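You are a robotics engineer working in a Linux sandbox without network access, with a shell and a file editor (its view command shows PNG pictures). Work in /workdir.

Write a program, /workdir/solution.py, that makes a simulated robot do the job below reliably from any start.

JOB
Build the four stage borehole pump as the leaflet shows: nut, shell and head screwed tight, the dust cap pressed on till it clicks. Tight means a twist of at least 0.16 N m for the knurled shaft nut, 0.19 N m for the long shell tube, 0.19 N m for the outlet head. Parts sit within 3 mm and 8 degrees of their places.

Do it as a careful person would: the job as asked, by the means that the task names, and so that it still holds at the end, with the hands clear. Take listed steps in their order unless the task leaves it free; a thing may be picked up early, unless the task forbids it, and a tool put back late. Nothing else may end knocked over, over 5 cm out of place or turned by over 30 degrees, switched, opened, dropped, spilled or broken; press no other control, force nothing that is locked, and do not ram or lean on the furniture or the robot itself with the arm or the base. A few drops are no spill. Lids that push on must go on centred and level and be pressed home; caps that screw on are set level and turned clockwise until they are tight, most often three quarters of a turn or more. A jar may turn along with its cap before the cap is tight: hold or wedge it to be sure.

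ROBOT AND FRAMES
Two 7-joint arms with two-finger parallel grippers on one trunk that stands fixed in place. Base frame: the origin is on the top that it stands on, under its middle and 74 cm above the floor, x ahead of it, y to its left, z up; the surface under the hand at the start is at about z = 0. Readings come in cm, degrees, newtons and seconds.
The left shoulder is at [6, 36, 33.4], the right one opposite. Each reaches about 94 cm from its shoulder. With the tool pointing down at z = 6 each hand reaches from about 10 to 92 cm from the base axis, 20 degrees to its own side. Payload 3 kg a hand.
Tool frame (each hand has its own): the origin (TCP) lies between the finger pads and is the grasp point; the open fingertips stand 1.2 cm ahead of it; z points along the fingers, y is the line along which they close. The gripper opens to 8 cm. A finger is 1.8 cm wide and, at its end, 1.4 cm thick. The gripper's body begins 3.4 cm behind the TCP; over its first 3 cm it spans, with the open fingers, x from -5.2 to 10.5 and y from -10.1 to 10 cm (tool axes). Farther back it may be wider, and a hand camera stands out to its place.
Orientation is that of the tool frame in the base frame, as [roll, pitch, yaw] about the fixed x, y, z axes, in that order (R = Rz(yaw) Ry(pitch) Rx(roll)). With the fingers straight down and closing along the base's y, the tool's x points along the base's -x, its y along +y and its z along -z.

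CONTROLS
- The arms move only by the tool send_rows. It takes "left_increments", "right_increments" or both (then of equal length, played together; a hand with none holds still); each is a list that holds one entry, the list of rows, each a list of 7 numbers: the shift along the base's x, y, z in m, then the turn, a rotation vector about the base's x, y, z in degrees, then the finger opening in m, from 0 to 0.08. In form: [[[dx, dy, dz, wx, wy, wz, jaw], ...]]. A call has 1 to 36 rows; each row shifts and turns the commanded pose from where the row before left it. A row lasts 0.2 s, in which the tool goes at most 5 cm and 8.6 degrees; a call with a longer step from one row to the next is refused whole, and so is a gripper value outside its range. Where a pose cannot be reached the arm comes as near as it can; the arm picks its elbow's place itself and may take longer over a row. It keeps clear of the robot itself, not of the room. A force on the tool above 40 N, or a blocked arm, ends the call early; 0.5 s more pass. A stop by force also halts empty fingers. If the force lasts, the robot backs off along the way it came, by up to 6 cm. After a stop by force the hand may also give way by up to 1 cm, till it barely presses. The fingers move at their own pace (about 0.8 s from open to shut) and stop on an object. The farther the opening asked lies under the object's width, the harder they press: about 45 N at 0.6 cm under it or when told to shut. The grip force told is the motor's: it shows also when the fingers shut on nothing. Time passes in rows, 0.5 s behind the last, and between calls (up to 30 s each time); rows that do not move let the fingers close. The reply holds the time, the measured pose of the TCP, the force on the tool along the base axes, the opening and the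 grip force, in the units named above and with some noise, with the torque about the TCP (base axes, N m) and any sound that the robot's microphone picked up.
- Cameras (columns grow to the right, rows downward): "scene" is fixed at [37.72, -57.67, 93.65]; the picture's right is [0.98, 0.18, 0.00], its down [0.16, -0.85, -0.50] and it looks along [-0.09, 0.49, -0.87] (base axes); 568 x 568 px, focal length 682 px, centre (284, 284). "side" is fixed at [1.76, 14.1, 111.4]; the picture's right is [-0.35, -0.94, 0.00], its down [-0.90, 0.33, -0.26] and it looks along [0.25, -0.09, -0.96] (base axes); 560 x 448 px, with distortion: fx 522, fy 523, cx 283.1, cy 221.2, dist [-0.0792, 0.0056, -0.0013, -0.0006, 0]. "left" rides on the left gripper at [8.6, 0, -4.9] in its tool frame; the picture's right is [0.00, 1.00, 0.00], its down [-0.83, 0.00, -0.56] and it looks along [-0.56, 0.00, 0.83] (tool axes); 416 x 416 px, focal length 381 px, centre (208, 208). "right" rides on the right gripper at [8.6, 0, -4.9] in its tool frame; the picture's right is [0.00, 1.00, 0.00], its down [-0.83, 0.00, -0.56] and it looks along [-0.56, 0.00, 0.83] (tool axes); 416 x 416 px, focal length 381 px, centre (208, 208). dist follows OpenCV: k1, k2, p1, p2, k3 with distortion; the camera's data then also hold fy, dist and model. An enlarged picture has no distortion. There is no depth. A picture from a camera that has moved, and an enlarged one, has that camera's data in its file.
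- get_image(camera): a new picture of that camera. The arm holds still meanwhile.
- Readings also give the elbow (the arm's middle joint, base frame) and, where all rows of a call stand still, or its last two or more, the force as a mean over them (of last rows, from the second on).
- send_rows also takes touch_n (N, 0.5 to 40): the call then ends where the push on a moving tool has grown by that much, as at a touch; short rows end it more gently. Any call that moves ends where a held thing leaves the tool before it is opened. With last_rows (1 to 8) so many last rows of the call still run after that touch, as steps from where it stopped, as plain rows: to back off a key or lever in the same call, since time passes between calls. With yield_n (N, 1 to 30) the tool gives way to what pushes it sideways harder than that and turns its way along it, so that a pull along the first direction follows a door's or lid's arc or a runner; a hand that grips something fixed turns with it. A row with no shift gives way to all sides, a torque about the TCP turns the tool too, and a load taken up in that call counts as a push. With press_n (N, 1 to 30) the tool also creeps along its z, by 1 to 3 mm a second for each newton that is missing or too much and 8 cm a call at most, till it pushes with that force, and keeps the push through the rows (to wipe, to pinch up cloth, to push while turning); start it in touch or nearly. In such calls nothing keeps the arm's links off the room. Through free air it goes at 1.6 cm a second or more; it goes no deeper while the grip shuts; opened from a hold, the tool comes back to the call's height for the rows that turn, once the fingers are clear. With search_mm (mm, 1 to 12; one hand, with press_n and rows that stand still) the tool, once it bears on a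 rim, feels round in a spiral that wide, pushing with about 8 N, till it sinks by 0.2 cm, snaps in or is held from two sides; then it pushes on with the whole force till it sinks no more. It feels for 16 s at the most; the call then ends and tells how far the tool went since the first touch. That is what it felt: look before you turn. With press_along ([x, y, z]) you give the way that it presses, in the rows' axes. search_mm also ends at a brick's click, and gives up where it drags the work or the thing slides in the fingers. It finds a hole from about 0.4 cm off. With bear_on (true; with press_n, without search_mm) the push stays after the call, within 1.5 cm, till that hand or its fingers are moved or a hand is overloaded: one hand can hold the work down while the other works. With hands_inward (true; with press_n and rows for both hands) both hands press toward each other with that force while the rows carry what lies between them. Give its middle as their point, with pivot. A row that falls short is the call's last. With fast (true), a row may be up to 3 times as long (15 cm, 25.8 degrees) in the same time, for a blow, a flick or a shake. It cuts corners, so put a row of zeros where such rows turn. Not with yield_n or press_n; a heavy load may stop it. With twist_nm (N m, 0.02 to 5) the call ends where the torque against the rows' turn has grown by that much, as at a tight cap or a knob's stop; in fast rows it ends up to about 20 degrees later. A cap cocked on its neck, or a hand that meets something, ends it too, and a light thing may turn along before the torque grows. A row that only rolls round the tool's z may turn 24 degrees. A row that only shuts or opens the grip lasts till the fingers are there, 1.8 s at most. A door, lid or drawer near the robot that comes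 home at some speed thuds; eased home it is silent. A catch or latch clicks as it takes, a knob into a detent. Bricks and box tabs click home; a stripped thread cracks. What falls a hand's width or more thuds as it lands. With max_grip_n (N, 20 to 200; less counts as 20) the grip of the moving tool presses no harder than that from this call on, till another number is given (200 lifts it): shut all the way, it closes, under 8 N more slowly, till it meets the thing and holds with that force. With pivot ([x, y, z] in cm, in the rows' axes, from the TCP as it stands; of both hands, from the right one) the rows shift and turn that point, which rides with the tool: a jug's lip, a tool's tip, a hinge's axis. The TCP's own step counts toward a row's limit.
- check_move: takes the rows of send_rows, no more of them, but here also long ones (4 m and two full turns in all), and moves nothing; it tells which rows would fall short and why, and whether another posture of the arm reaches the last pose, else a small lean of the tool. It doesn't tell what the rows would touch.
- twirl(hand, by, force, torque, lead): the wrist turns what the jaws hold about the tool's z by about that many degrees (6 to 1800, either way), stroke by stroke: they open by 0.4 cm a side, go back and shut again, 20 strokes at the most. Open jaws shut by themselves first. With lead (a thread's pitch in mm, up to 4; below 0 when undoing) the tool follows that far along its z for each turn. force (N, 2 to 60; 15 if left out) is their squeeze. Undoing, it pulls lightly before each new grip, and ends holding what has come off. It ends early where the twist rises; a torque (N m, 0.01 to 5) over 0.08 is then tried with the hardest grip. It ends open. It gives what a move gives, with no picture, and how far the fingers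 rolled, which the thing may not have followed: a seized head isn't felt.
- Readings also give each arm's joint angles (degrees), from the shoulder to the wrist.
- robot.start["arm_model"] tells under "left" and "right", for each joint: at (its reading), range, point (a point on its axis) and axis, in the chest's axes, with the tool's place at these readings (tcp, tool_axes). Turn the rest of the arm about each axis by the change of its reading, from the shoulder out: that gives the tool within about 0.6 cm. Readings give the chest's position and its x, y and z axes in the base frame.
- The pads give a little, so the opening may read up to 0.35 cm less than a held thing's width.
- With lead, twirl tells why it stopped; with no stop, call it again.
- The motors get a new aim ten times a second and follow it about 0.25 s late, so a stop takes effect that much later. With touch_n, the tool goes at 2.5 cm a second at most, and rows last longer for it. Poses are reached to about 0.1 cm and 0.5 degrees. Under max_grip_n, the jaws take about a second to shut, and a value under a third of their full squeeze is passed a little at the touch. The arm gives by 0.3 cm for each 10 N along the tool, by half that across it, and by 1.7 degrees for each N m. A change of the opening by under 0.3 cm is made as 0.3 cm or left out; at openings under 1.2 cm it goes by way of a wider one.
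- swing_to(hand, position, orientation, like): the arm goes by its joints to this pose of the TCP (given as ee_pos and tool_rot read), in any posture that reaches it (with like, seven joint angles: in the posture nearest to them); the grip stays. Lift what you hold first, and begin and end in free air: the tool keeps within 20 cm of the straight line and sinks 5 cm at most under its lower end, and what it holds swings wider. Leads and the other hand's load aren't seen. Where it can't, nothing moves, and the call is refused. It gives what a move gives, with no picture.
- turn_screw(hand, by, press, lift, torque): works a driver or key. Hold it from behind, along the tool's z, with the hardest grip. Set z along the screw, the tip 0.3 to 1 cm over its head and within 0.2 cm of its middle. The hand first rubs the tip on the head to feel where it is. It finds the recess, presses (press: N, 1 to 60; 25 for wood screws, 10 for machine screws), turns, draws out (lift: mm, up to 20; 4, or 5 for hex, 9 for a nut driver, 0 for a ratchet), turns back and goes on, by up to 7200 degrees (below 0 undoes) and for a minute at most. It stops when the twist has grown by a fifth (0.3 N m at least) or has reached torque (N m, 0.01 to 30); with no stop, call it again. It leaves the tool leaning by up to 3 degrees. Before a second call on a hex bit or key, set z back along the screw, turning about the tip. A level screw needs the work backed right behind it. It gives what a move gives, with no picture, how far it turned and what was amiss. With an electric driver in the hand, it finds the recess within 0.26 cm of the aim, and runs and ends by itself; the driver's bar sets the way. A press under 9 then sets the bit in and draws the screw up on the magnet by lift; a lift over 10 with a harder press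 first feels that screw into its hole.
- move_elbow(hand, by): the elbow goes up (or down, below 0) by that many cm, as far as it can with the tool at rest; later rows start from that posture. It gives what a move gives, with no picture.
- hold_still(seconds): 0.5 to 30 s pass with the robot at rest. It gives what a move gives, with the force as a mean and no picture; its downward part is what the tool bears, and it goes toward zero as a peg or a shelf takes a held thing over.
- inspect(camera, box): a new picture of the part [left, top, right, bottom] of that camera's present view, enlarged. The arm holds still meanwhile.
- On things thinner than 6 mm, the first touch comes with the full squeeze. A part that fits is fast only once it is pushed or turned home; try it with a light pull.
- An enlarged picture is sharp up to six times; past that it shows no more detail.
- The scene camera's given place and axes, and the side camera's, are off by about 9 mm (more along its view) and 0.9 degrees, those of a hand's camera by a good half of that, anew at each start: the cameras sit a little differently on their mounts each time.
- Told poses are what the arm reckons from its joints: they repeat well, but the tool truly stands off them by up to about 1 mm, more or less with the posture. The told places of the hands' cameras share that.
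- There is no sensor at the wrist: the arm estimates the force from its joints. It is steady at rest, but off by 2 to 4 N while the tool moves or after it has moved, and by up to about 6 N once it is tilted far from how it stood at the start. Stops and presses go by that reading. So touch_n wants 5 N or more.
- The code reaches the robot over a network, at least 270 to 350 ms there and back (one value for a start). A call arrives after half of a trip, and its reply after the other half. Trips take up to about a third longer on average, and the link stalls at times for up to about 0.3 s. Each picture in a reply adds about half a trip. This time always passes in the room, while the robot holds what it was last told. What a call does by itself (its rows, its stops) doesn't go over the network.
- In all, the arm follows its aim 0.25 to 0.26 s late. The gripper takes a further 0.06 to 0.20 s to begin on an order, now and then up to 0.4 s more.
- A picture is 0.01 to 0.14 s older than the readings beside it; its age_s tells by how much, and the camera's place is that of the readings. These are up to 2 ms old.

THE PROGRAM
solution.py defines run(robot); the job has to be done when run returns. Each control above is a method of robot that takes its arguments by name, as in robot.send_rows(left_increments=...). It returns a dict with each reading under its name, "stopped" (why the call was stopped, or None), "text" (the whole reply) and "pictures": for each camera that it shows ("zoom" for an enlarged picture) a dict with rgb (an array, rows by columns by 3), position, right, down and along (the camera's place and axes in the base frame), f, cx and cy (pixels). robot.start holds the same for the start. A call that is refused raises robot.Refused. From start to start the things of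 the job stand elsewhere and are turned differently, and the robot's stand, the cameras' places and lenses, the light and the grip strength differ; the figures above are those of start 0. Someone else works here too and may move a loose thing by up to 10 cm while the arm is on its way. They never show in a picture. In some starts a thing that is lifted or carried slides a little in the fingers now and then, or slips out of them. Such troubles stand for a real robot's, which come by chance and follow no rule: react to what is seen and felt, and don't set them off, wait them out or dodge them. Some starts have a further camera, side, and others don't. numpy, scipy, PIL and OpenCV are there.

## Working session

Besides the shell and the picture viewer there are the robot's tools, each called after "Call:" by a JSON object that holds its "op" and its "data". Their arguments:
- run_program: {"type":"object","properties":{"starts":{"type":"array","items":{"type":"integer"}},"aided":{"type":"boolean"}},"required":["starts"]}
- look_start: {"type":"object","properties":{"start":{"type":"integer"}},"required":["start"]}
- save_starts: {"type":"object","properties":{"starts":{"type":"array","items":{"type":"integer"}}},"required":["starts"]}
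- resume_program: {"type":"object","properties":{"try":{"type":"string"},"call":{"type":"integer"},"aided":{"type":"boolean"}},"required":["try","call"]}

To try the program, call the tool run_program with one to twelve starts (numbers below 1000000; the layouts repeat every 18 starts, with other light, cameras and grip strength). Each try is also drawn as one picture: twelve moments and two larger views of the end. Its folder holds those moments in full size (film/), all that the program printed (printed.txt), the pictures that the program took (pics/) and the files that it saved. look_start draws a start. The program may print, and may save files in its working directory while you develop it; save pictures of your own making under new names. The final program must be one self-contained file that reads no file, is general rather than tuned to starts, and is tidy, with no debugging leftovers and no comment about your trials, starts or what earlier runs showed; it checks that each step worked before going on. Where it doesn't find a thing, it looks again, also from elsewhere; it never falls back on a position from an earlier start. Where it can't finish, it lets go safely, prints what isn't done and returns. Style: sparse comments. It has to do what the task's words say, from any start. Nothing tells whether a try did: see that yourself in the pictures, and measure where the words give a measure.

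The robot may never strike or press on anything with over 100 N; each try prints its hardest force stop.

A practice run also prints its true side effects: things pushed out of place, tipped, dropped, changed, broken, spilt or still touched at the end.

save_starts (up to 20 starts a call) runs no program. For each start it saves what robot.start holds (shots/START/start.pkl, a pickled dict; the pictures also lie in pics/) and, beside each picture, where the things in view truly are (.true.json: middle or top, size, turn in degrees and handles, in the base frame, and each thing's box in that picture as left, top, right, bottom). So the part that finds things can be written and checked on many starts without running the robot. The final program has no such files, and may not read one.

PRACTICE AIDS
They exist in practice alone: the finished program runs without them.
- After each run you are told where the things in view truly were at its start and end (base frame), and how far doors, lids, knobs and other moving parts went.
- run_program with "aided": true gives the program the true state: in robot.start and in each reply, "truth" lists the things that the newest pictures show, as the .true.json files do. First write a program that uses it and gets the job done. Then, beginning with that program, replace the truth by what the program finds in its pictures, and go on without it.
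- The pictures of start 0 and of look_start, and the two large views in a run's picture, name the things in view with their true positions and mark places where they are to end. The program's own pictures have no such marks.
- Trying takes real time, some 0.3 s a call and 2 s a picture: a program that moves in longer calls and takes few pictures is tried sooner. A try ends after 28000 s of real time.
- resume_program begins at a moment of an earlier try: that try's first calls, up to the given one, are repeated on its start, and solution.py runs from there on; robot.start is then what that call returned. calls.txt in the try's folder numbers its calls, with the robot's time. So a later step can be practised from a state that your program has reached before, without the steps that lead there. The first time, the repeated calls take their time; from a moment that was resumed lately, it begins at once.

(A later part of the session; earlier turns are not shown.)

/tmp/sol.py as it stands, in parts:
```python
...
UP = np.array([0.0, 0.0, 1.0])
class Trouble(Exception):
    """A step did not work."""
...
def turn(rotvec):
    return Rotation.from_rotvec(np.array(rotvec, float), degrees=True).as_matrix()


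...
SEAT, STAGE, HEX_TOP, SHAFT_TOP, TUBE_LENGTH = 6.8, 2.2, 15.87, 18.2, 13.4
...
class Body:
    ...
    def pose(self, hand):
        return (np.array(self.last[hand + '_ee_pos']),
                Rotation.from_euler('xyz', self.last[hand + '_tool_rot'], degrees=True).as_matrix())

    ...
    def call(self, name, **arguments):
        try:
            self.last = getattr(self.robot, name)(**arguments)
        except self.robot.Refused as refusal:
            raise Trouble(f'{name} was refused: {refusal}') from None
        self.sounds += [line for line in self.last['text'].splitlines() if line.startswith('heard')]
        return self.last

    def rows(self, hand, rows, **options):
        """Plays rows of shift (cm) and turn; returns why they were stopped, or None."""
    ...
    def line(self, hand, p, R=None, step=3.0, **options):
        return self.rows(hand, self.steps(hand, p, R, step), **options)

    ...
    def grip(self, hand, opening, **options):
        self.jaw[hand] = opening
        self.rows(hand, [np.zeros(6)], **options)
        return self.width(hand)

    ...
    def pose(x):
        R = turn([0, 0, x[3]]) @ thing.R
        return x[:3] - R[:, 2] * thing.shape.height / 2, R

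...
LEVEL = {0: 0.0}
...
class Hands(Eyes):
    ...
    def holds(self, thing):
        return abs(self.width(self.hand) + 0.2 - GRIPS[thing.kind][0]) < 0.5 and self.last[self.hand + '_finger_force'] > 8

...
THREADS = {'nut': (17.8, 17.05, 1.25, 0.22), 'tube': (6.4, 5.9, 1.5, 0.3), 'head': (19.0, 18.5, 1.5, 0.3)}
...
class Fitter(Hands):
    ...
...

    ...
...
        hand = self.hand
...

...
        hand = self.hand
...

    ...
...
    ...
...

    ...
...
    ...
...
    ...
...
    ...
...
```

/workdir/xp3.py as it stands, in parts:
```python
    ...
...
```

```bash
ORDER = [kind for kind, _ in STACK] + ['nut', 'tube', 'head', 'valve', 'cap']


class Fitter(Hands):
    def __init__(self, robot):
        super().__init__(robot)
        self.pump = self.axis = self.yaw = None

    def note(self, fitted):
        self.fitted = fitted
        self.pump = pump_shape(fitted, self.phase)
        x, y, _ = self.base[self.hand]
        self.room.pump = self.room.pump[:2] + [(x, y, SHAPES[kind].radius + 0.1, z + SHAPES[kind].height) for kind, z in fitted[-3:]]

    def pump_sight(self, picture, *covers):
        return sight(picture, self.pump, lambda x: (self.base[self.hand] + x[:3], turn([0, 0, self.base_yaw])), *covers)

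    def on_axis(self, height):
        return self.pose_for(self.axis + height * UP, self.yaw)

    def height(self):
        """How high the held part's foot is."""
        p, R = self.pose(self.hand)
        return (p + R @ self.held.p - self.axis)[2]

    def align(self):
        """Looks at the held part and the pump, and holds the one just over the other; tells whether it was seen well."""
        hand, thing = self.hand, self.held
        picture = self.snap(hand)
        if not self.in_hand(picture):
            return False
        p, R = picture.tool
        edges = self.pump_sight(picture, (thing.shape, p + R @ thing.p, R @ thing.R))
        shift, support = fit([edges], np.zeros(3), [0.06, 0.06, 0.02], (0.12, 0.08, 0.05, 0.03))
        print('pump', shift.round(2), round(support, 2))  # dev
        self.axis = self.base[hand] + shift * (support > 0.25) + picture.drift
        p, R = self.on_axis(self.pump.height + 0.5)
        if self.line(hand, p, R):
            return False
        self.trim(hand, p, R)
        return True

    def sink(self, height, step=0.2):
        """Lowers the held part's foot to a height; tells whether something stopped it."""
        hand = self.hand
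        return self.line(hand, self.aim[hand][0] - (self.height() - height) * UP, step=step, touch_n=7)

    def rise(self, height):
        hand = self.hand
        return self.line(hand, self.aim[hand][0] + (height - self.height()) * UP, step=1.0, touch_n=15)

    def feel_down(self, goal, engaged):
        """Lowers the held part towards goal, working it past edges that it catches on above engaged."""
        hand, thing = self.hand, self.held
        twists = [10, -10, 20, -20, 30]
        for _ in range(7):
            stopped = self.sink(goal, 0.25)
            height = self.height()
            print('sunk', thing.kind, 'goal', round(goal, 2), 'at', round(height, 2), bool(stopped))  # dev
            if height < engaged or not self.holds(thing):
                break
            if thing.kind == 'impeller' and height < HEX_TOP + 0.4 and twists:
                p, R = self.on_axis(height + 0.3)
                about, foot = turn([0, 0, twists.pop(0)]), self.axis + (height + 0.3) * UP
                self.rise(height + 0.3)
                self.line(hand, foot + about @ (p - foot), about @ R)
            else:
                self.rows(hand, [np.zeros(6)] * 2, press_n=8, search_mm=3, press_along=[0, 0, -1])
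                if self.height() < goal - 0.2:
                    self.rise(goal)
                if self.height() < engaged or self.height() > height - 0.2:
                    break
        return self.holds(thing) and self.height() < engaged

    def insert(self, kind, leans, depths):
        """Fetches a part and lowers it into the pump; depths() gives the height to go for and that which has to be passed."""
        for _ in range(5):
            self.fetch(kind, leans)
            top = self.pump.height + 3
            way = self.way_to(self.base[self.hand] + top * UP, top - depths()[0], True)
            if way is None:
                self.stand_up()
                continue
            if not self.carry(way[1]):
                continue
            self.yaw = way[0]
            for _ in range(2):
                if not self.align():
                    break
                if self.feel_down(*depths()):
                    return
                if not self.holds(self.held):
                    if self.height() < self.pump.height - 0.3:
                        return
                    break
                self.rise(top)
            if not self.slipped():
                self.stand_up()
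        raise Trouble(f'the {kind} does not go in')

    def withdraw(self, opening=None):
        hand, height = self.hand, self.height()
        top = max(self.pump.height, height + self.held.shape.height)
        self.let_go(opening or opening_for(self.held) - 0.6)
        self.line(hand, self.aim[hand][0] + (top + 2 - height - 0.0) * UP)

    def measure(self, kind, seat):
        """Looks from two sides at a part on the pump; returns its shift, its tilt and how well the pictures bear that out."""
        hand, shape = self.hand, SHAPES[kind]
        base = self.base[hand]
        top, pictures = base + (seat + shape.height / 2) * UP, []
        bearings = np.arange(0, 360, 20)
        for _ in range(2):
            self.vantage(hand, top, max(17, self.pump.height - seat + 13), (48, 56), bearings)
            pictures.append(self.snap(hand, top, max(5.5, shape.height / 2 + 2)))
            bearings = yaw_of(self.pose(hand)[1]) + np.array([-110, -90, -70, 70, 90, 110])
        upright = turn([0, 0, self.base_yaw + self.phase])

        def pose(x):
            R = turn([x[6], x[7], 0]) @ upright @ turn([0, 0, x[8]])
            return top + x[:3] + x[3:6] - R[:, 2] * shape.height / 2, R

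        own = [sight(picture, shape, pose, (self.pump, base, np.eye(3))) for picture in pictures]
        rest = [self.pump_sight(picture, (shape, *pose(np.zeros(9)))) for picture in pictures]
        x, _ = fit(own + rest, np.zeros(9), [0.06, 0.06, 0.03, 0.4, 0.4, 0.4, 6, 6, 8], (0.2, 0.12, 0.07, 0.04, 0.03))
        support = np.concatenate([edges.support for edges in own]).mean()
        print('measured', kind, x.round(2), round(support, 2))  # dev
        return x[3:6], np.hypot(x[6], x[7]), support

    def confirm(self, kind, seat):
        """Checks in pictures that a part sits in its place."""
        before, pump = self.fitted, self.pump
        self.note(before + [(kind, seat)])
        self.fitted, self.pump = before, pump
        shift, tilt, support = self.measure(kind, seat)
        if support < 0.3 or np.linalg.norm(shift) > 0.3 or tilt > 6:
            raise Trouble(f'the {kind} does not sit in its place')
        self.note(before + [(kind, seat)])

    def lowest(self, seat):
        """How far down the shaft the held part's foot goes before it is let go: the shaft's tip must not meet the hand."""
        seat += 0.9 if self.held.kind == 'impeller' else 0.35
        for z in np.arange(SHAFT_TOP, seat, -0.1):
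            p, R = self.pose_for((z - 0.1) * UP, 0)
            if post_gaps(placed(HAND_BALLS, p, R), [(0, 0, 0.5, SHAFT_TOP)]).min() < 0.05:
                return z
        return seat

    def thread_on(self, kind, seat):
        def depths():
            low = self.lowest(seat)
            return low, max(low + 0.3, HEX_TOP - 0.7) if kind == 'impeller' else low + 0.3

        self.insert(kind, DEEP if seat < 11.5 and kind != 'impeller' else STEEP, depths)
        self.withdraw()
        self.confirm(kind, seat)

    def centre_hand(self):
        """Opens the fingers a little and puts the tool's own axis on the pump's."""
        hand, thing = self.hand, self.held
        p, R = self.pose(hand)
        self.aim[hand] = p, R
        self.grip(hand, GRIPS[thing.kind][0] + 1.2)
        thing.p, thing.R = thing.p * [0, 0, 1], np.diag([-1.0, 1.0, -1.0])
        p, R = np.r_[self.axis[:2], p[2]], downward(yaw_of(R))
        self.line(hand, p, R)
        self.trim(hand, p, R)

    def withstands(self):
        """Whether the part bears a firm twist. The reading with open fingers is the arm's own friction."""
        hand = self.hand
        idle = self.twist(hand)
        self.grip(hand, 0, max_grip_n=200)
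        for _ in range(6):
            self.rows(hand, [np.r_[0, 0, 0, 0, 0, -1.0]] * 3)
            if self.twist(hand) > max(idle, 0.25) + 0.35:
                break
        loaded = self.twist(hand)
        self.grip(hand, GRIPS[self.held.kind][0] + 1.2)
        print('withstands', loaded, self.twist(hand))  # dev
        return loaded - self.twist(hand) > 0.24

    def tighten(self, kind):
        start, seat, lead, torque = THREADS[kind]
        for _ in range(8):
            self.centre_hand()
            left = np.clip((self.height() - seat) / lead * 3600 + 360, 360, 1080)
            reply = self.call('twirl', hand=self.hand, by=float(left), force=20, torque=torque, lead=lead)
            self.aim[self.hand] = self.pose(self.hand)
            print('twirled', kind, round(self.height(), 2))  # dev
            if (reply['stopped'] or 'twist' in reply['text'] or self.height() < seat - 0.2) and self.withstands():
                self.withdraw()
                self.confirm(kind, seat)
                return
            if self.height() < seat - 0.5:
                break
        raise Trouble(f'the {kind} does not get tight')

    def set_on_thread(self, kind):
        start = THREADS[kind][0]
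        self.insert(kind, LEVEL, lambda: (start - 0.9, start + 0.3))

    def unscrew_tube(self):
        hand, (_, seat, lead, _) = self.hand, THREADS['tube']
        self.held = thing = Thing('tube', np.zeros(3))
        p, R = grasp_pose(thing, 0, 0)
        thing.p, thing.R = -p @ R, R.T
        self.grip(hand, opening_for(thing))
        top = self.pump.height + 2
        way = self.way_to(self.base[hand] + top * UP, top - seat, True)
        if way is None:
            raise Trouble('no way to take the tube off')
        self.travel(hand, way[1])
        self.axis, self.yaw = self.base[hand], way[0]
        self.line(hand, *self.on_axis(seat + 4))
        self.sink(seat, 0.5)
        for _ in range(4):
            self.centre_hand()
            self.call('twirl', hand=hand, by=-1260, force=25, torque=1.5, lead=-lead)
            self.aim[hand] = self.pose(hand)
            self.grip(hand, 0, max_grip_n=200)
            if not self.rise(self.height() + 1) and self.holds(thing):
                break
        else:
            raise Trouble('the tube does not come off')
        self.note(self.fitted[:-1])
        self.load[hand] = thing.balls()
        if self.rise(self.pump.height + 2):
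            raise Trouble('the tube sticks')

    def close_shell(self):
        """Only one end of the tube takes the head, and both look alike: where the head sinks in flush, the tube is reversed."""
        for _ in range(4):
            self.set_on_thread('tube')
            self.tighten('tube')
            self.set_on_thread('head')
            if self.height() > sum(THREADS['head'][:2]) / 2 + 0.05:
                self.tighten('head')
                return
            print('amiss: wrong end')  # dev
            self.rise(self.pump.height + 3)
            self.stand_up()
            self.unscrew_tube()
            self.stand_up()
            self.fetch('tube', BACKWARD)
            self.lay_down()
        raise Trouble('the head finds no thread in the tube')

    def put_valve(self):
        self.insert('valve', LEVEL, lambda: (VALVE_SEAT + 0.5, VALVE_SEAT + 1))
        self.withdraw()
        self.confirm('valve', VALVE_SEAT)

    def press_cap(self):
        hand, before = None, len(self.sounds)
        self.insert('cap', LEVEL, lambda: (CAP_SEAT - 0.3, CAP_SEAT + 0.45))
        hand = self.hand

        def clicked():
            return any('snap' in sound or 'click' in sound for sound in self.sounds[before:])

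        for force in (16, 23, 30):
            if not clicked():
                self.rows(hand, [np.zeros(6)] * 8, press_n=force)
        if not clicked():
            self.line(hand, self.aim[hand][0] - 1.3 * UP, step=0.1)
            self.rise(self.height() + 0.05)
        self.withdraw()
        if not clicked():
            raise Trouble('the cap did not click')
        self.confirm('cap', CAP_SEAT)

    def build(self):
        self.look_round()
        self.note([])
        for kind, seat in STACK:
            self.thread_on(kind, seat)
        self.set_on_thread('nut')
        self.tighten('nut')
        self.close_shell()
        self.put_valve()
        self.press_cap()

    def retire(self):
        """Leaves what is held on the pump or the bench, and takes the hands away."""
        if self.held and np.hypot(*(self.pose(self.hand)[0] - self.base[self.hand])[:2]) < 4 and self.height() < self.pump.height:
            self.withdraw()
        elif self.held:
            self.stand_up()
        for hand in (self.hand, HANDS[self.hand == 'left']):
            self.park(hand)


def run(robot):
    fitter = Fitter(robot)
    for step in (fitter.build, fitter.retire):
        try:
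            step()
        except Trouble as trouble:
            print(f'Stopped: {trouble}.')
    left = ORDER[len(fitter.fitted):]
    print('Not fitted: ' + ', '.join(left) + '.' if left else 'The pump is built.')
E
sed -i "s/^    g.setdefault('LEAFLET_SLOPE.*//" dev.py
cat > build.py <<'E'
import dev,sys,re
s=dev.source()
s=''.join(l for l in s.splitlines(True) if not l.rstrip().endswith('# dev'))
open(sys.argv[1] if len(sys.argv)>1 else '/workdir/solution.py','w').write(s.rstrip('\n')+'\n')
E
cat > keep/full.py <<'E'
import sys; sys.path.insert(0,'/workdir')
import dev; dev.load(globals()); exec(open('/workdir/xp3.py').read())
E
cat > xp3.py <<'E'
# development harness: logs, state snapshots and truth beside the real program
import pickle,time,traceback
np.set_printoptions(precision=2,suppress=True,linewidth=170)
KEEP=('mount','base','base_yaw','phase','hand','held','fitted','empty','aim','jaw','load','room','axis','yaw','pump')
LONG={'sleeve':'sleeve','bowl':'bowl','impeller':'impeller','diffuser':'diffuser','bearing':'bearing','nut':'nut','tube':'tube','head':'head','valve':'valve','cap':'cap'}
def save(b,label):
    def flat(t): return t and (t.kind,t.p,t.R,t.failed,t.either_way)
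    d={k:getattr(b,k) for k in KEEP if k not in('room','held','empty','pump')}
    d['room']={k:v for k,v in vars(b.room).items() if k not in('arms','things')}; d['things']=[flat(t) for t in b.room.things]; d['held']=flat(b.held)
    d['arm_model']=b.robot.start['arm_model']
    pickle.dump(d,open(f'my/state_{b.robot.n:04d}.pk','wb')); print(f'## state {b.robot.n} {label} t={b.last["t"]} real={time.time()-b.robot.t0:.0f} cpu={time.process_time():.0f}')
def restore(robot,f):
    d=pickle.load(open(f,'rb')); robot.start['arm_model']=d.pop('arm_model'); b=Fitter(robot)
    def thing(t):
        if t: u=Thing(*t[:3]); u.failed,u.either_way=t[3:]; return u
    vars(b.room).update(d.pop('room')); b.room.things=[thing(t) for t in d.pop('things')]; b.held=thing(d.pop('held')); vars(b).update(d)
    b.note(b.fitted); return b
def tr(b,kind,near=None):
    T=[t for t in getattr(b.robot,'__dict__').get('truth') or [] if kind in t['name'] and 'centre' in t]
    if near is not None: T=sorted(T,key=lambda t:np.linalg.norm(t['centre']-near))[:1]
    for t in T: print('    TRUE',t['name'],t['centre'],t['yaw'],t['tilt'],t.get('foot_top_z'))
def hook(cls,name,before=None,after=None):
    f=getattr(cls,name)
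    def g(self,*a,**k):
        if before: before(self,*a)
        r=f(self,*a,**k)
        if after: after(self,*a)
        return r
    setattr(cls,name,g)
def tag(b,kind,*a): b.robot.tag=kind; save(b,kind)
hook(Fitter,'insert',tag); hook(Fitter,'unscrew_tube',lambda b:tag(b,'unscrew'))
hook(Fitter,'measure',None,lambda b,kind,seat:tr(b,kind,b.base[b.hand]+(seat+SHAPES[kind].height/2)*UP))
hook(Hands,'in_hand',None,lambda b,p:b.held.kind in('tube','impeller') and tr(b,b.held.kind,b.pose(b.hand)[0]))
hook(Hands,'take',lambda b,t,g:t.kind=='tube' and print('    tube end',t.R[:,2]))
_Trouble=Trouble.__init__
def guarded(robot,f,calls=3000,seconds=5000):
    con=dev.tofile(); robot=dev.Spy(robot,calls=calls,seconds=seconds)
    try: f(robot)
    except BaseException: traceback.print_exc(file=sys.stdout)
    print('## end',robot.n,f'real={time.time()-robot.t0:.0f} cpu={time.process_time():.0f}'); sys.stdout.flush()
    L=open('my/log.txt').read().splitlines(); sys.stdout=con
    print('\n'.join([l for l in L if l.startswith(('amiss','Stopped','Not fitted','The pump','Traceback','## end')) or 'heard' in l][-14:]))
_run=run
def run(robot): guarded(robot,_run)
E
cp keep/full.py solution.py; python3 build.py /tmp/sol.py; python3 -m pyflakes /tmp/sol.py 2>&1 | head; python3 -c "
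exec(open('/tmp/sol.py').read())"; cat fake.py | head -60
```

```text
python3.13: No module named pyflakes
# kinematic stand-in for planning tests
class Fake:
    class Refused(Exception): pass
    def __init__(s,start,verbose=False):
        s.start=start; s.state={k:v for k,v in start.items() if k not in('pictures','truth')}; s.arms={h:Arm(start,h) for h in HANDS}; s.n=0; s.verbose=verbose; s.tag=''
        for h in HANDS: s.set(h,np.array(start[h+'_joint angles']))
    def set(s,h,q):
        p,R,_=s.arms[h].shape(q); s.state=dict(s.state,**{h+'_joint angles':q,h+'_ee_pos':p,h+'_tool_rot':Rotation.from_matrix(R).as_euler('xyz',degrees=True)}); s.n+=1
        if s.verbose: print('   ',h,p.round(0),q.round(0))
        return s.state
    def swing_to(s,hand,position,orientation,like): return s.set(hand,np.array(like))
    def hold_still(s,seconds): return s.state
    def send_rows(s,**k):
        h='left' if 'left_increments' in k else 'right'; rows=np.array(k[h+'_increments'][0]); q=np.array(s.state[h+'_joint angles']); p,R,_=s.arms[h].shape(q)
        way=s.arms[h].follow(q,p+100*rows[:,:3].sum(0),turn(rows[:,3:6].sum(0))@R); assert way is not None
        s.state[h+'_grip_width']=rows[-1,6]*100
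        return s.set(h,way[-1])
```

```bash
cd /workdir; cat > ed.py <<'E'
def sub(f,a,b,n=1):
    s=open(f'/workdir/src/{f}.py').read(); assert a in s,(f,a); open(f'/workdir/src/{f}.py','w').write(s.replace(a,b) if n==0 else s.replace(a,b,n))
def cut(f,a,b,new):
    s=open(f'/workdir/src/{f}.py').read(); i=s.index(a); j=s.index(b,i) if b else len(s); open(f'/workdir/src/{f}.py','w').write(s[:i]+new+s[j:])
E
python3 - <<'E'
from ed import *
cut('j_job',"        twists = [10","        return self.holds(thing) and","""        twists, before = [10, -10, 20, -20, 30], np.inf
        for _ in range(9):
            self.sink(goal, 0.25)
            height = self.height()
            print('sunk', thing.kind, 'goal', round(goal, 2), 'at', round(height, 2), bool(self.last['stopped']))  # dev
            if height < engaged or not self.holds(thing):
                break
            self.rise(height + 0.3)
            if thing.kind == 'impeller' and abs(height - HEX_TOP) < 0.4 and twists:
                p, R = self.on_axis(height + 0.3)
                about, foot = turn([0, 0, twists.pop(0)]), self.axis + (height + 0.3) * UP
                self.line(hand, foot + about @ (p - foot), about @ R)
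            elif height > before - 0.2:
                self.rows(hand, [np.zeros(6)] * 2, press_n=8, search_mm=3, press_along=[0, 0, -1])
                print('searched to', round(self.height(), 2))  # dev
                if self.height() < goal - 0.2:
                    self.rise(goal)
                if not engaged < self.height() < height - 0.2:
                    break
            before = height
""")
cut('j_job',"    def tighten","    def unscrew_tube",'''    def tighten(self, kind):
        """Screws the held part down; tells whether it got tight."""
        _, seat, lead, torque = THREADS[kind]
        for _ in range(8):
            self.centre_hand()
            left = np.clip((self.height() - seat) / lead * 3600 + 360, 360, 1080)
            reply = self.call('twirl', hand=self.hand, by=float(left), force=20, torque=torque, lead=lead)
            self.aim[self.hand] = self.pose(self.hand)
            print('twirled', kind, round(self.height(), 2))  # dev
            if (reply['stopped'] or 'twist' in reply['text'] or self.height() < seat - 0.2) and self.withstands():
                self.withdraw()
                self.confirm(kind, seat)
                return True
            if self.height() < seat - 0.35:
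                break
        return False

    def set_on_thread(self, kind):
        start = THREADS[kind][0]
        self.insert(kind, LEVEL, lambda: (start - 0.9, start + 0.25))

    def screw_on(self, kind):
        self.set_on_thread(kind)
        if not self.tighten(kind):
            raise Trouble(f'the {kind} does not get tight')

''')
cut('j_job',"        for _ in range(4):\n            self.set_on_thread('tube')","            self.rise(self.pump.height + 3)","""        start, flush = THREADS['head'][:2]
        for _ in range(4):
            self.screw_on('tube')
            self.set_on_thread('head')
            if self.height() > (start + flush) / 2:
                if self.tighten('head'):
                    return
                self.sink(flush)
                self.grip(self.hand, 0, max_grip_n=200)
            print('amiss: wrong end')  # dev
""")
sub('j_job',"        self.set_on_thread('nut')\n        self.tighten('nut')\n","        self.screw_on('nut')\n")
sub('j_job',"        hand, before = None, len(self.sounds)\n","        before = len(self.sounds)\n")
sub('j_job',"(top + 2 - height - 0.0)","(top + 2 - height)")
E
python3 build.py /tmp/sol.py; python3 -c "
exec(open('/tmp/sol.py').read())"
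```

```text
(no output)
```

Call:
{"op": "run_program", "data": {"starts": [1], "aided": true}}

```text
start 1: the program ran to its end; ended at 1609 s after 711 calls; force stops 0; side effects: none; picture: runs/034_start1/film.png
truly, at the start (base frame, cm): strainer sleeve middle [32.8, 7.2, 1.4], turned 2.0 degrees; stage bowl middle [21.5, -3.1, 0.8], turned -86.0 degrees; stage impeller middle [28.6, -9.3, 0.9], turned -58.0 degrees; diffuser plate middle [12.3, 6.1, 0.5], turned 83.0 degrees; stage bowl middle [20.9, 13.2, 0.8], turned -121.0 degrees; stage impeller middle [24.7, -28.8, 0.9], turned -66.0 degrees; diffuser plate middle [11.2, 18.3, 0.5], turned 33.0 degrees; stage bowl middle [22.8, 23.1, 0.8], turned 79.0 degrees; stage impeller middle [35.7, -32.5, 0.9], turned -47.0 degrees; diffuser plate middle [45.1, -43.7, 0.5], turned 41.0 degrees; stage bowl middle [32.3, 16.0, 0.8], turned 177.0 degrees; stage impeller middle [19.0, -35.9, 0.9], turned -164.0 degrees; diffuser plate middle [45.5, -21.5, 0.5], turned 111.0 degrees; top bearing middle [20.4, -13.6, 0.7], turned -29.0 degrees; check valve middle [18.4, -23.1, 2.1], turned 140.0 degrees; knurled shaft nut middle [38.9, 6.2, 0.6], turned 20.0 degrees
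truly, at the end (base frame, cm): strainer sleeve middle [38.5, -6.0, 4.4], turned -6.0 degrees; stage bowl middle [38.5, -6.0, 7.6], turned -106.0 degrees; stage impeller middle [38.5, -6.0, 10.4], turned -30.0 degrees; diffuser plate middle [38.5, -5.9, 15.2], turned 62.0 degrees; stage bowl middle [38.5, -5.9, 14.1], turned -160.0 degrees; stage impeller middle [38.5, -6.0, 12.6], turned -148.0 degrees; diffuser plate middle [38.4, -6.0, 10.8], turned 73.0 degrees; stage bowl middle [38.5, -6.0, 11.9], turned 59.0 degrees; stage impeller middle [38.5, -6.0, 8.2], turned -31.0 degrees; diffuser plate middle [38.5, -6.0, 8.7], turned 91.0 degrees; stage bowl middle [38.4, -6.0, 9.8], turned 147.0 degrees; stage impeller middle [38.5, -6.0, 14.7], turned 149.0 degrees; diffuser plate middle [38.5, -6.0, 13.0], turned 112.0 degrees; top bearing middle [38.5, -6.0, 16.2], turned -20.0 degrees; check valve middle [38.6, -6.0, 21.4], turned 74.0 degrees; knurled shaft nut middle [38.5, -6.0, 17.7], turned 19.0 degrees
amiss: barred
amiss: unseen
amiss: unseen
      >> heard: snap
The pump is built.
## end 711 real=1222 cpu=135
```

```bash
cd /workdir; grep -v "^  \[\|^   tight\|^pump\|^found\|fingers rolled\|strokes" runs/034*/my/log.txt | cut -c1-150 | grep -v "^    TRUE" | head -190
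```

```text
phase 0 [0.58 0.56 0.52 0.47 0.43 0.4  0.37 0.36 0.34 0.33 0.33 0.34 0.37 0.38 0.41 0.44 0.48 0.51 0.54 0.57]
calibrated left [38.48 -5.98  0.    0.2   0.48 -0.05 -0.01  0.39  0.11 -0.84] 0.5733658671790128
calibrated right [38.39 -5.94 -0.01  0.4  -0.68 -0.16 -0.25 -0.1  -0.23  0.12] 0.6060405967353434
## state 53 sleeve t=102.2 real=77 cpu=34
== sleeve [32.7  7.2 -0. ] 0.59 ('right', 50, 45) [56. 49. -0. 81.  4. 95.  4.]
located sleeve [32.69  7.23  1.37] [-0.06 -0.02 -0.02] 0.74
in hand sleeve [-0.03 -0.01 -0.08  0.25  0.07 -0.  ] 0.75
sunk sleeve goal 6.5 at 6.49 False
measured sleeve [-0.02  0.02  0.03  0.   -0.01 -0.08 -1.1   2.36  4.15] 0.65
## state 84 bowl t=180.1 real=115 cpu=37
== bowl [21.4 -3.1 -0. ] 0.57 ('right', 60, 45) [ 62.  29.   1. 119.   2.  77.   2.]
located bowl [21.47 -3.05  0.83] [0.04 0.02 0.04] 0.77
in hand bowl [ 0.02  0.   -0.04  0.08  0.25 -0.  ] 0.66
sunk bowl goal 7.6 at 7.47 False
measured bowl [ 0.01  0.03 -0.02  0.    0.   -0.02 -0.02  0.42  3.2 ] 0.67
## state 113 impeller t=237.0 real=151 cpu=43
== impeller [ 35.5 -32.4   0. ] 0.34 ('left', 120, 0) [  68.   52.   -1.   75.    1.   54. -174.]
located impeller [ 35.72 -32.56   0.94] [ 0.18 -0.13  0.04] 0.67
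in hand impeller [ 0.11  0.01 -0.09 -0.02  0.34  0.74] 0.61
      >> stopped in row 17 (left hand): the force on the tool changed by as much as was asked; the commanded pose now lies on the row's line, as far a
sunk impeller goal 13.4 at 15.14 True
measured impeller [ 0.01 -0.02  0.01  0.02 -0.01  0.04 -0.33 -0.49  0.45] 0.64
## state 143 diffuser t=291.2 real=186 cpu=47
== diffuser [ 45.  -43.6   0. ] 0.89 ('right', 350, 45) [-11.  33.   1. 112.  -1.  80.  -0.]
located diffuser [ 45.03 -43.61   0.52] [ 0.05 -0.01  0.02] 0.73
in hand diffuser [ 0.03 -0.   -0.07 -0.03 -0.16 -0.  ] 0.72
sunk diffuser goal 8.55 at 8.46 False
measured diffuser [-0.01  0.03  0.04  0.    0.02 -0.04  0.02  0.21  0.03] 0.67
## state 170 bowl t=348.1 real=229 cpu=52
== bowl [32.2 16.1 -0. ] 0.63 ('right', 70, 45) [ 65.  73.   0.  37.  -4. 114.  -5.]
located bowl [32.23 16.08  0.83] [0.05 0.03 0.03] 0.75
in hand bowl [ 0.06 -0.01 -0.05  0.01  0.14 -0.  ] 0.67
sunk bowl goal 9.35 at 9.19 False
measured bowl [-0.01  0.01  0.03 -0.06  0.01 -0.01 -0.35  0.36 -2.74] 0.66
## state 202 impeller t=407.9 real=274 cpu=58
== impeller [28.4 -9.2 -0. ] 0.63 ('right', 330, 0) [ 50.  -2.  -0. 165.  -0.  16.  80.]
located impeller [28.43 -9.18  0.93] [0.06 0.05 0.03] 0.71
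in hand impeller [-0.04 -0.   -0.08  0.06  0.03  0.59] 0.63
sunk impeller goal 13.4 at 13.49 False
measured impeller [-0.    0.04 -0.04 -0.   -0.01  0.05 -0.55  0.34 -0.04] 0.63
## state 232 diffuser t=460.1 real=309 cpu=64
== diffuser [11.  18.3  0. ] 1.37 ('right', 0, 45) [ 19.  52.  52. 115.   2.  50.  64.]
located diffuser [11.11 18.3   0.55] [ 0.09 -0.04  0.05] 0.68
in hand diffuser [-0.    0.01 -0.06 -0.03 -0.19 -0.  ] 0.73
sunk diffuser goal 10.75 at 10.67 False
measured diffuser [ 0.01  0.03 -0.01 -0.05 -0.   -0.02  0.09 -0.16  0.39] 0.67
## state 258 bowl t=511.6 real=346 cpu=69
== bowl [22.7 23.2 -0. ] 0.86 ('left', 320, 45) [ 38.  12.   1. 150.  -1.  63.  -0.]
located bowl [22.79 23.1   0.86] [ 0.11 -0.06  0.06] 0.64
in hand bowl [-0.03  0.   -0.05 -0.19  0.34 -0.  ] 0.66
sunk bowl goal 11.55 at 11.69 False
measured bowl [ 0.   -0.    0.01 -0.04  0.   -0.02  0.36  0.13  2.47] 0.64
## state 289 impeller t=567.6 real=387 cpu=74
== impeller [ 24.5 -28.7   0. ] 1.35 ('left', 200, -20) [ 45.  43.  27.  98.   3.  44. -97.]
located impeller [ 24.71 -28.81   0.95] [ 0.25 -0.08  0.05] 0.72
in hand impeller [ 0.01 -0.02 -0.05  0.07  0.29  0.11] 0.55
sunk impeller goal 13.0 at 12.99 False
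measured impeller [-0.02  0.01  0.03  0.02 -0.01  0.03 -0.43 -0.71  2.75] 0.64
## state 317 diffuser t=618.6 real=418 cpu=81
== diffuser [ 45.4 -21.5  -0. ] 0.25 ('left', 40, 0) [55. 43.  1. 91. -1. 46. 96.]
located diffuser [ 45.42 -21.48   0.54] [ 0.   -0.02  0.04] 0.62
in hand diffuser [-0.04 -0.   -0.02 -0.07 -0.2  -0.01] 0.55
sunk diffuser goal 13.9 at 13.88 False
measured diffuser [-0.    0.02 -0.01 -0.    0.01 -0.01  0.28 -0.11 -0.  ] 0.67
## state 341 bowl t=665.0 real=447 cpu=85
== bowl [20.8 13.2 -0. ] 0.33 ('right', 240, 0) [  72.   18.    1.  135.   -1.   27. -166.]
located bowl [20.74 13.2   0.84] [-0.02  0.03  0.04] 0.71
in hand bowl [ 0.02 -0.01 -0.15  0.2   0.1  -0.01] 0.66
sunk bowl goal 13.9 at 13.84 False
measured bowl [ 0.    0.04 -0.    0.05  0.01 -0.02  0.3  -0.25  0.21] 0.66
## state 370 impeller t=717.4 real=480 cpu=89
== impeller [ 19.1 -35.9  -0. ] 2.69 ('left', 210, -27) [ 46.  52.  33.  90.   2.  40. -84.]
located impeller [ 19.06 -35.87   0.95] [-0.03  0.04  0.05] 0.68
amiss: barred
== impeller [ 19.1 -35.9   0. ] 2.39 ('left', 180, -27) [  54.   61.   28.   66.    1.   66. -110.]
located impeller [ 19.1  -35.88   0.98] [ 0.04 -0.01  0.03] 0.68
in hand impeller [ 0.16  0.01 -0.05 -0.1   0.1   0.32] 0.5
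sunk impeller goal 14.8 at 14.98 False
measured impeller [ 0.01  0.01 -0.02  0.01 -0.02  0.03 -0.18 -0.39 -1.68] 0.56
## state 408 diffuser t=785.1 real=524 cpu=97
== diffuser [12.2  6.1  0. ] 3.46 ('right', 240, -27) [  77.   22.    1.  127.    9.   58. -169.]
located diffuser [12.19  6.16  0.55] [0.03 0.04 0.05] 0.67
in hand diffuser [-0.02 -0.02 -0.08  0.08 -0.16  0.01] 0.66
sunk diffuser goal 15.15 at 15.18 False
measured diffuser [ 0.    0.02  0.01  0.04 -0.01 -0.02  0.02  0.05 -0.23] 0.67
## state 436 bearing t=839.0 real=560 cpu=102
== bearing [ 20.4 -13.5  -0. ] 0.32 ('left', 290, 0) [ 74.  18.   0. 134.  -0.  28.   4.]
located bearing [ 20.39 -13.59   0.7 ] [ 0.04 -0.04  0.  ] 0.69
in hand bearing [-0.06  0.01 -0.08  0.1   0.23 -0.  ] 0.76
sunk bearing goal 15.95 at 15.99 False
measured bearing [ 0.    0.01 -0.09  0.01 -0.01 -0.01  0.    0.06 -0.02] 0.67
## state 467 nut t=891.3 real=593 cpu=106
== nut [38.8  6.2 -0. ] 0.01 ('left', 230, 0) [ 43.  11.  -0. 148.   0.  21. -88.]
located nut [38.87  6.25  0.63] [0.07 0.08 0.03] 0.67
in hand nut [-0.03 -0.   -0.08  0.04  0.16 -0.  ] 0.89
      >> stopped in row 5 (left hand): the force on the tool changed by as much as was asked; the commanded pose now lies on the row's line, as far al
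sunk nut goal 16.9 at 17.87 True
twirled nut 17.49
twirled nut 17.18
      >> stopped: the twist at the wrist rose to the torque asked for
twirled nut 17.02
withstands 0.25 -0.03
measured nut [ 0.02  0.03 -0.07  0.01  0.01  0.12  0.69  0.4   0.02] 0.67
## state 518 tube t=1111.5 real=740 cpu=110
    tube end [-0.26 -0.96 -0.  ]
== tube [45.7 36.4  2.7] 1.16 ('left', np.float64(-105.33203217848273), 45) [113.  41. -67. 148.  -2.  39. -59.]
located tube [43.87 29.86  2.73] [-0.06 -0.06 -0.01] 0.33
amiss: unseen
    tube end [-0.26 -0.97 -0.  ]
== tube [45.7 36.3  2.7] 1.18 ('right', np.float64(74.81585675870122), -12) [ 53.  38.   5. 102.   1.  28. -18.]
located tube [43.92 29.96  2.7 ] [-0.01  0.13 -0.03] 0.59
in hand tube [ 0.02 -0.    0.08 -0.02  0.18  0.  ] 0.65
      >> stopped in row 7 (right hand): the force on the tool changed by as much as was asked; the commanded pose now lies on the row's line, as far a
    tube end [ 0. -0.  1.]
== tube [ 38. -32.   0.] 0.36 ('left', 120, 0) [  66.   45.   -2.   71.    2.   64. -176.]
located tube [ 37.76 -32.51   6.7 ] [-0.24 -0.51  0.  ] 0.09
amiss: unseen
    tube end [0. 0. 1.]
== tube [ 36.3 -31.3  -0. ] 0.02 ('left', 290, 0) [65. 42.  1. 76. -0. 62. -4.]
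located tube [ 36.38 -31.28   6.71] [0.04 0.06 0.01] 0.53
in hand tube [-0.05  0.02 -0.04 -0.25  0.15  0.87] 0.74
      >> stopped in row 15 (left hand): the force on the tool changed by as much as was asked; the commanded pose now lies on the row's line, as far a
sunk tube goal 5.5 at 6.43 True
      >> stopped: the twist at the wrist rose to the torque asked for
twirled tube 5.97
withstands 0.84 -0.08
measured tube [-0.02 -0.01  0.03  0.   -0.    0.01 -0.02 -0.01  5.47] 0.71
## state 595 head t=1326.7 real=1015 cpu=120
== head [ 29.1 -19.7  -0. ] 1.3 ('left', 10, 0) [ 87.  29. -20. 115.  16.  38.  67.]
located head [ 29.32 -19.67   2.11] [0.18 0.01 0.01] 0.58
in hand head [-0.02  0.   -0.07 -0.1  -0.45  0.6 ] 0.59
      >> stopped in row 5 (left hand): the force on the tool changed by as much as was asked; the commanded pose now lies on the row's line, as far al
sunk head goal 18.1 at 19.14 True
      >> stopped: the twist at the wrist rose to the torque asked for
twirled head 18.63
withstands 0.99 0.08
measured head [-0.   -0.01  0.01  0.02 -0.    0.04  0.01 -0.17  0.98] 0.61
## state 633 valve t=1460.2 real=1119 cpu=125
== valve [ 18.4 -23.1  -0. ] 1.05 ('left', 260, -20) [ 54.  23.  22. 133.   3.   8. -30.]
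located valve [ 18.4 -23.1   2.1] [0.03 0.04 0.01] 0.66
in hand valve [-0.07 -0.04 -0.06  0.31 -0.06 -0.01] 0.62
      >> stopped in row 9 (left hand): the force on the tool changed by as much as was asked; the commanded pose now lies on the row's line, as far al
== valve [38. 24.  0.] 0.3 ('right', 330, 0) [62. 37.  0. 96. -0. 46. 92.]
located valve [37.84 24.08  2.11] [-0.16  0.08  0.01] 0.68
in hand valve [-0.13  0.03 -0.06 -0.09  0.29 -0.  ] 0.57
sunk valve goal 19.8 at 19.7 False
measured valve [ 0.02  0.01  0.01  0.03 -0.01 -0.01 -1.2  -0.5  -1.64] 0.62
## state 684 cap t=1551.7 real=1179 cpu=132
== cap [44.4 14.1 -0. ] 0.02 ('right', 130, 0) [ 53.  33.  -1. 109.   1.  39. -78.]
located cap [44.32 14.18  1.05] [-0.09  0.06  0.01] 0.85
in hand cap [-0.08  0.   -0.01 -0.08 -0.32 -0.01] 0.79
      >> stopped in row 9 (right hand): the force on the tool changed by as much as was asked; the commanded pose now lies on the row's line, as far a
sunk cap goal 21.9 at 22.3 True
      >> heard: snap
measured cap [-0.    0.01  0.01 -0.01  0.01  0.02 -0.08  0.72 -1.81] 0.77
The pump is built.
## end 711 real=1222 cpu=135
```

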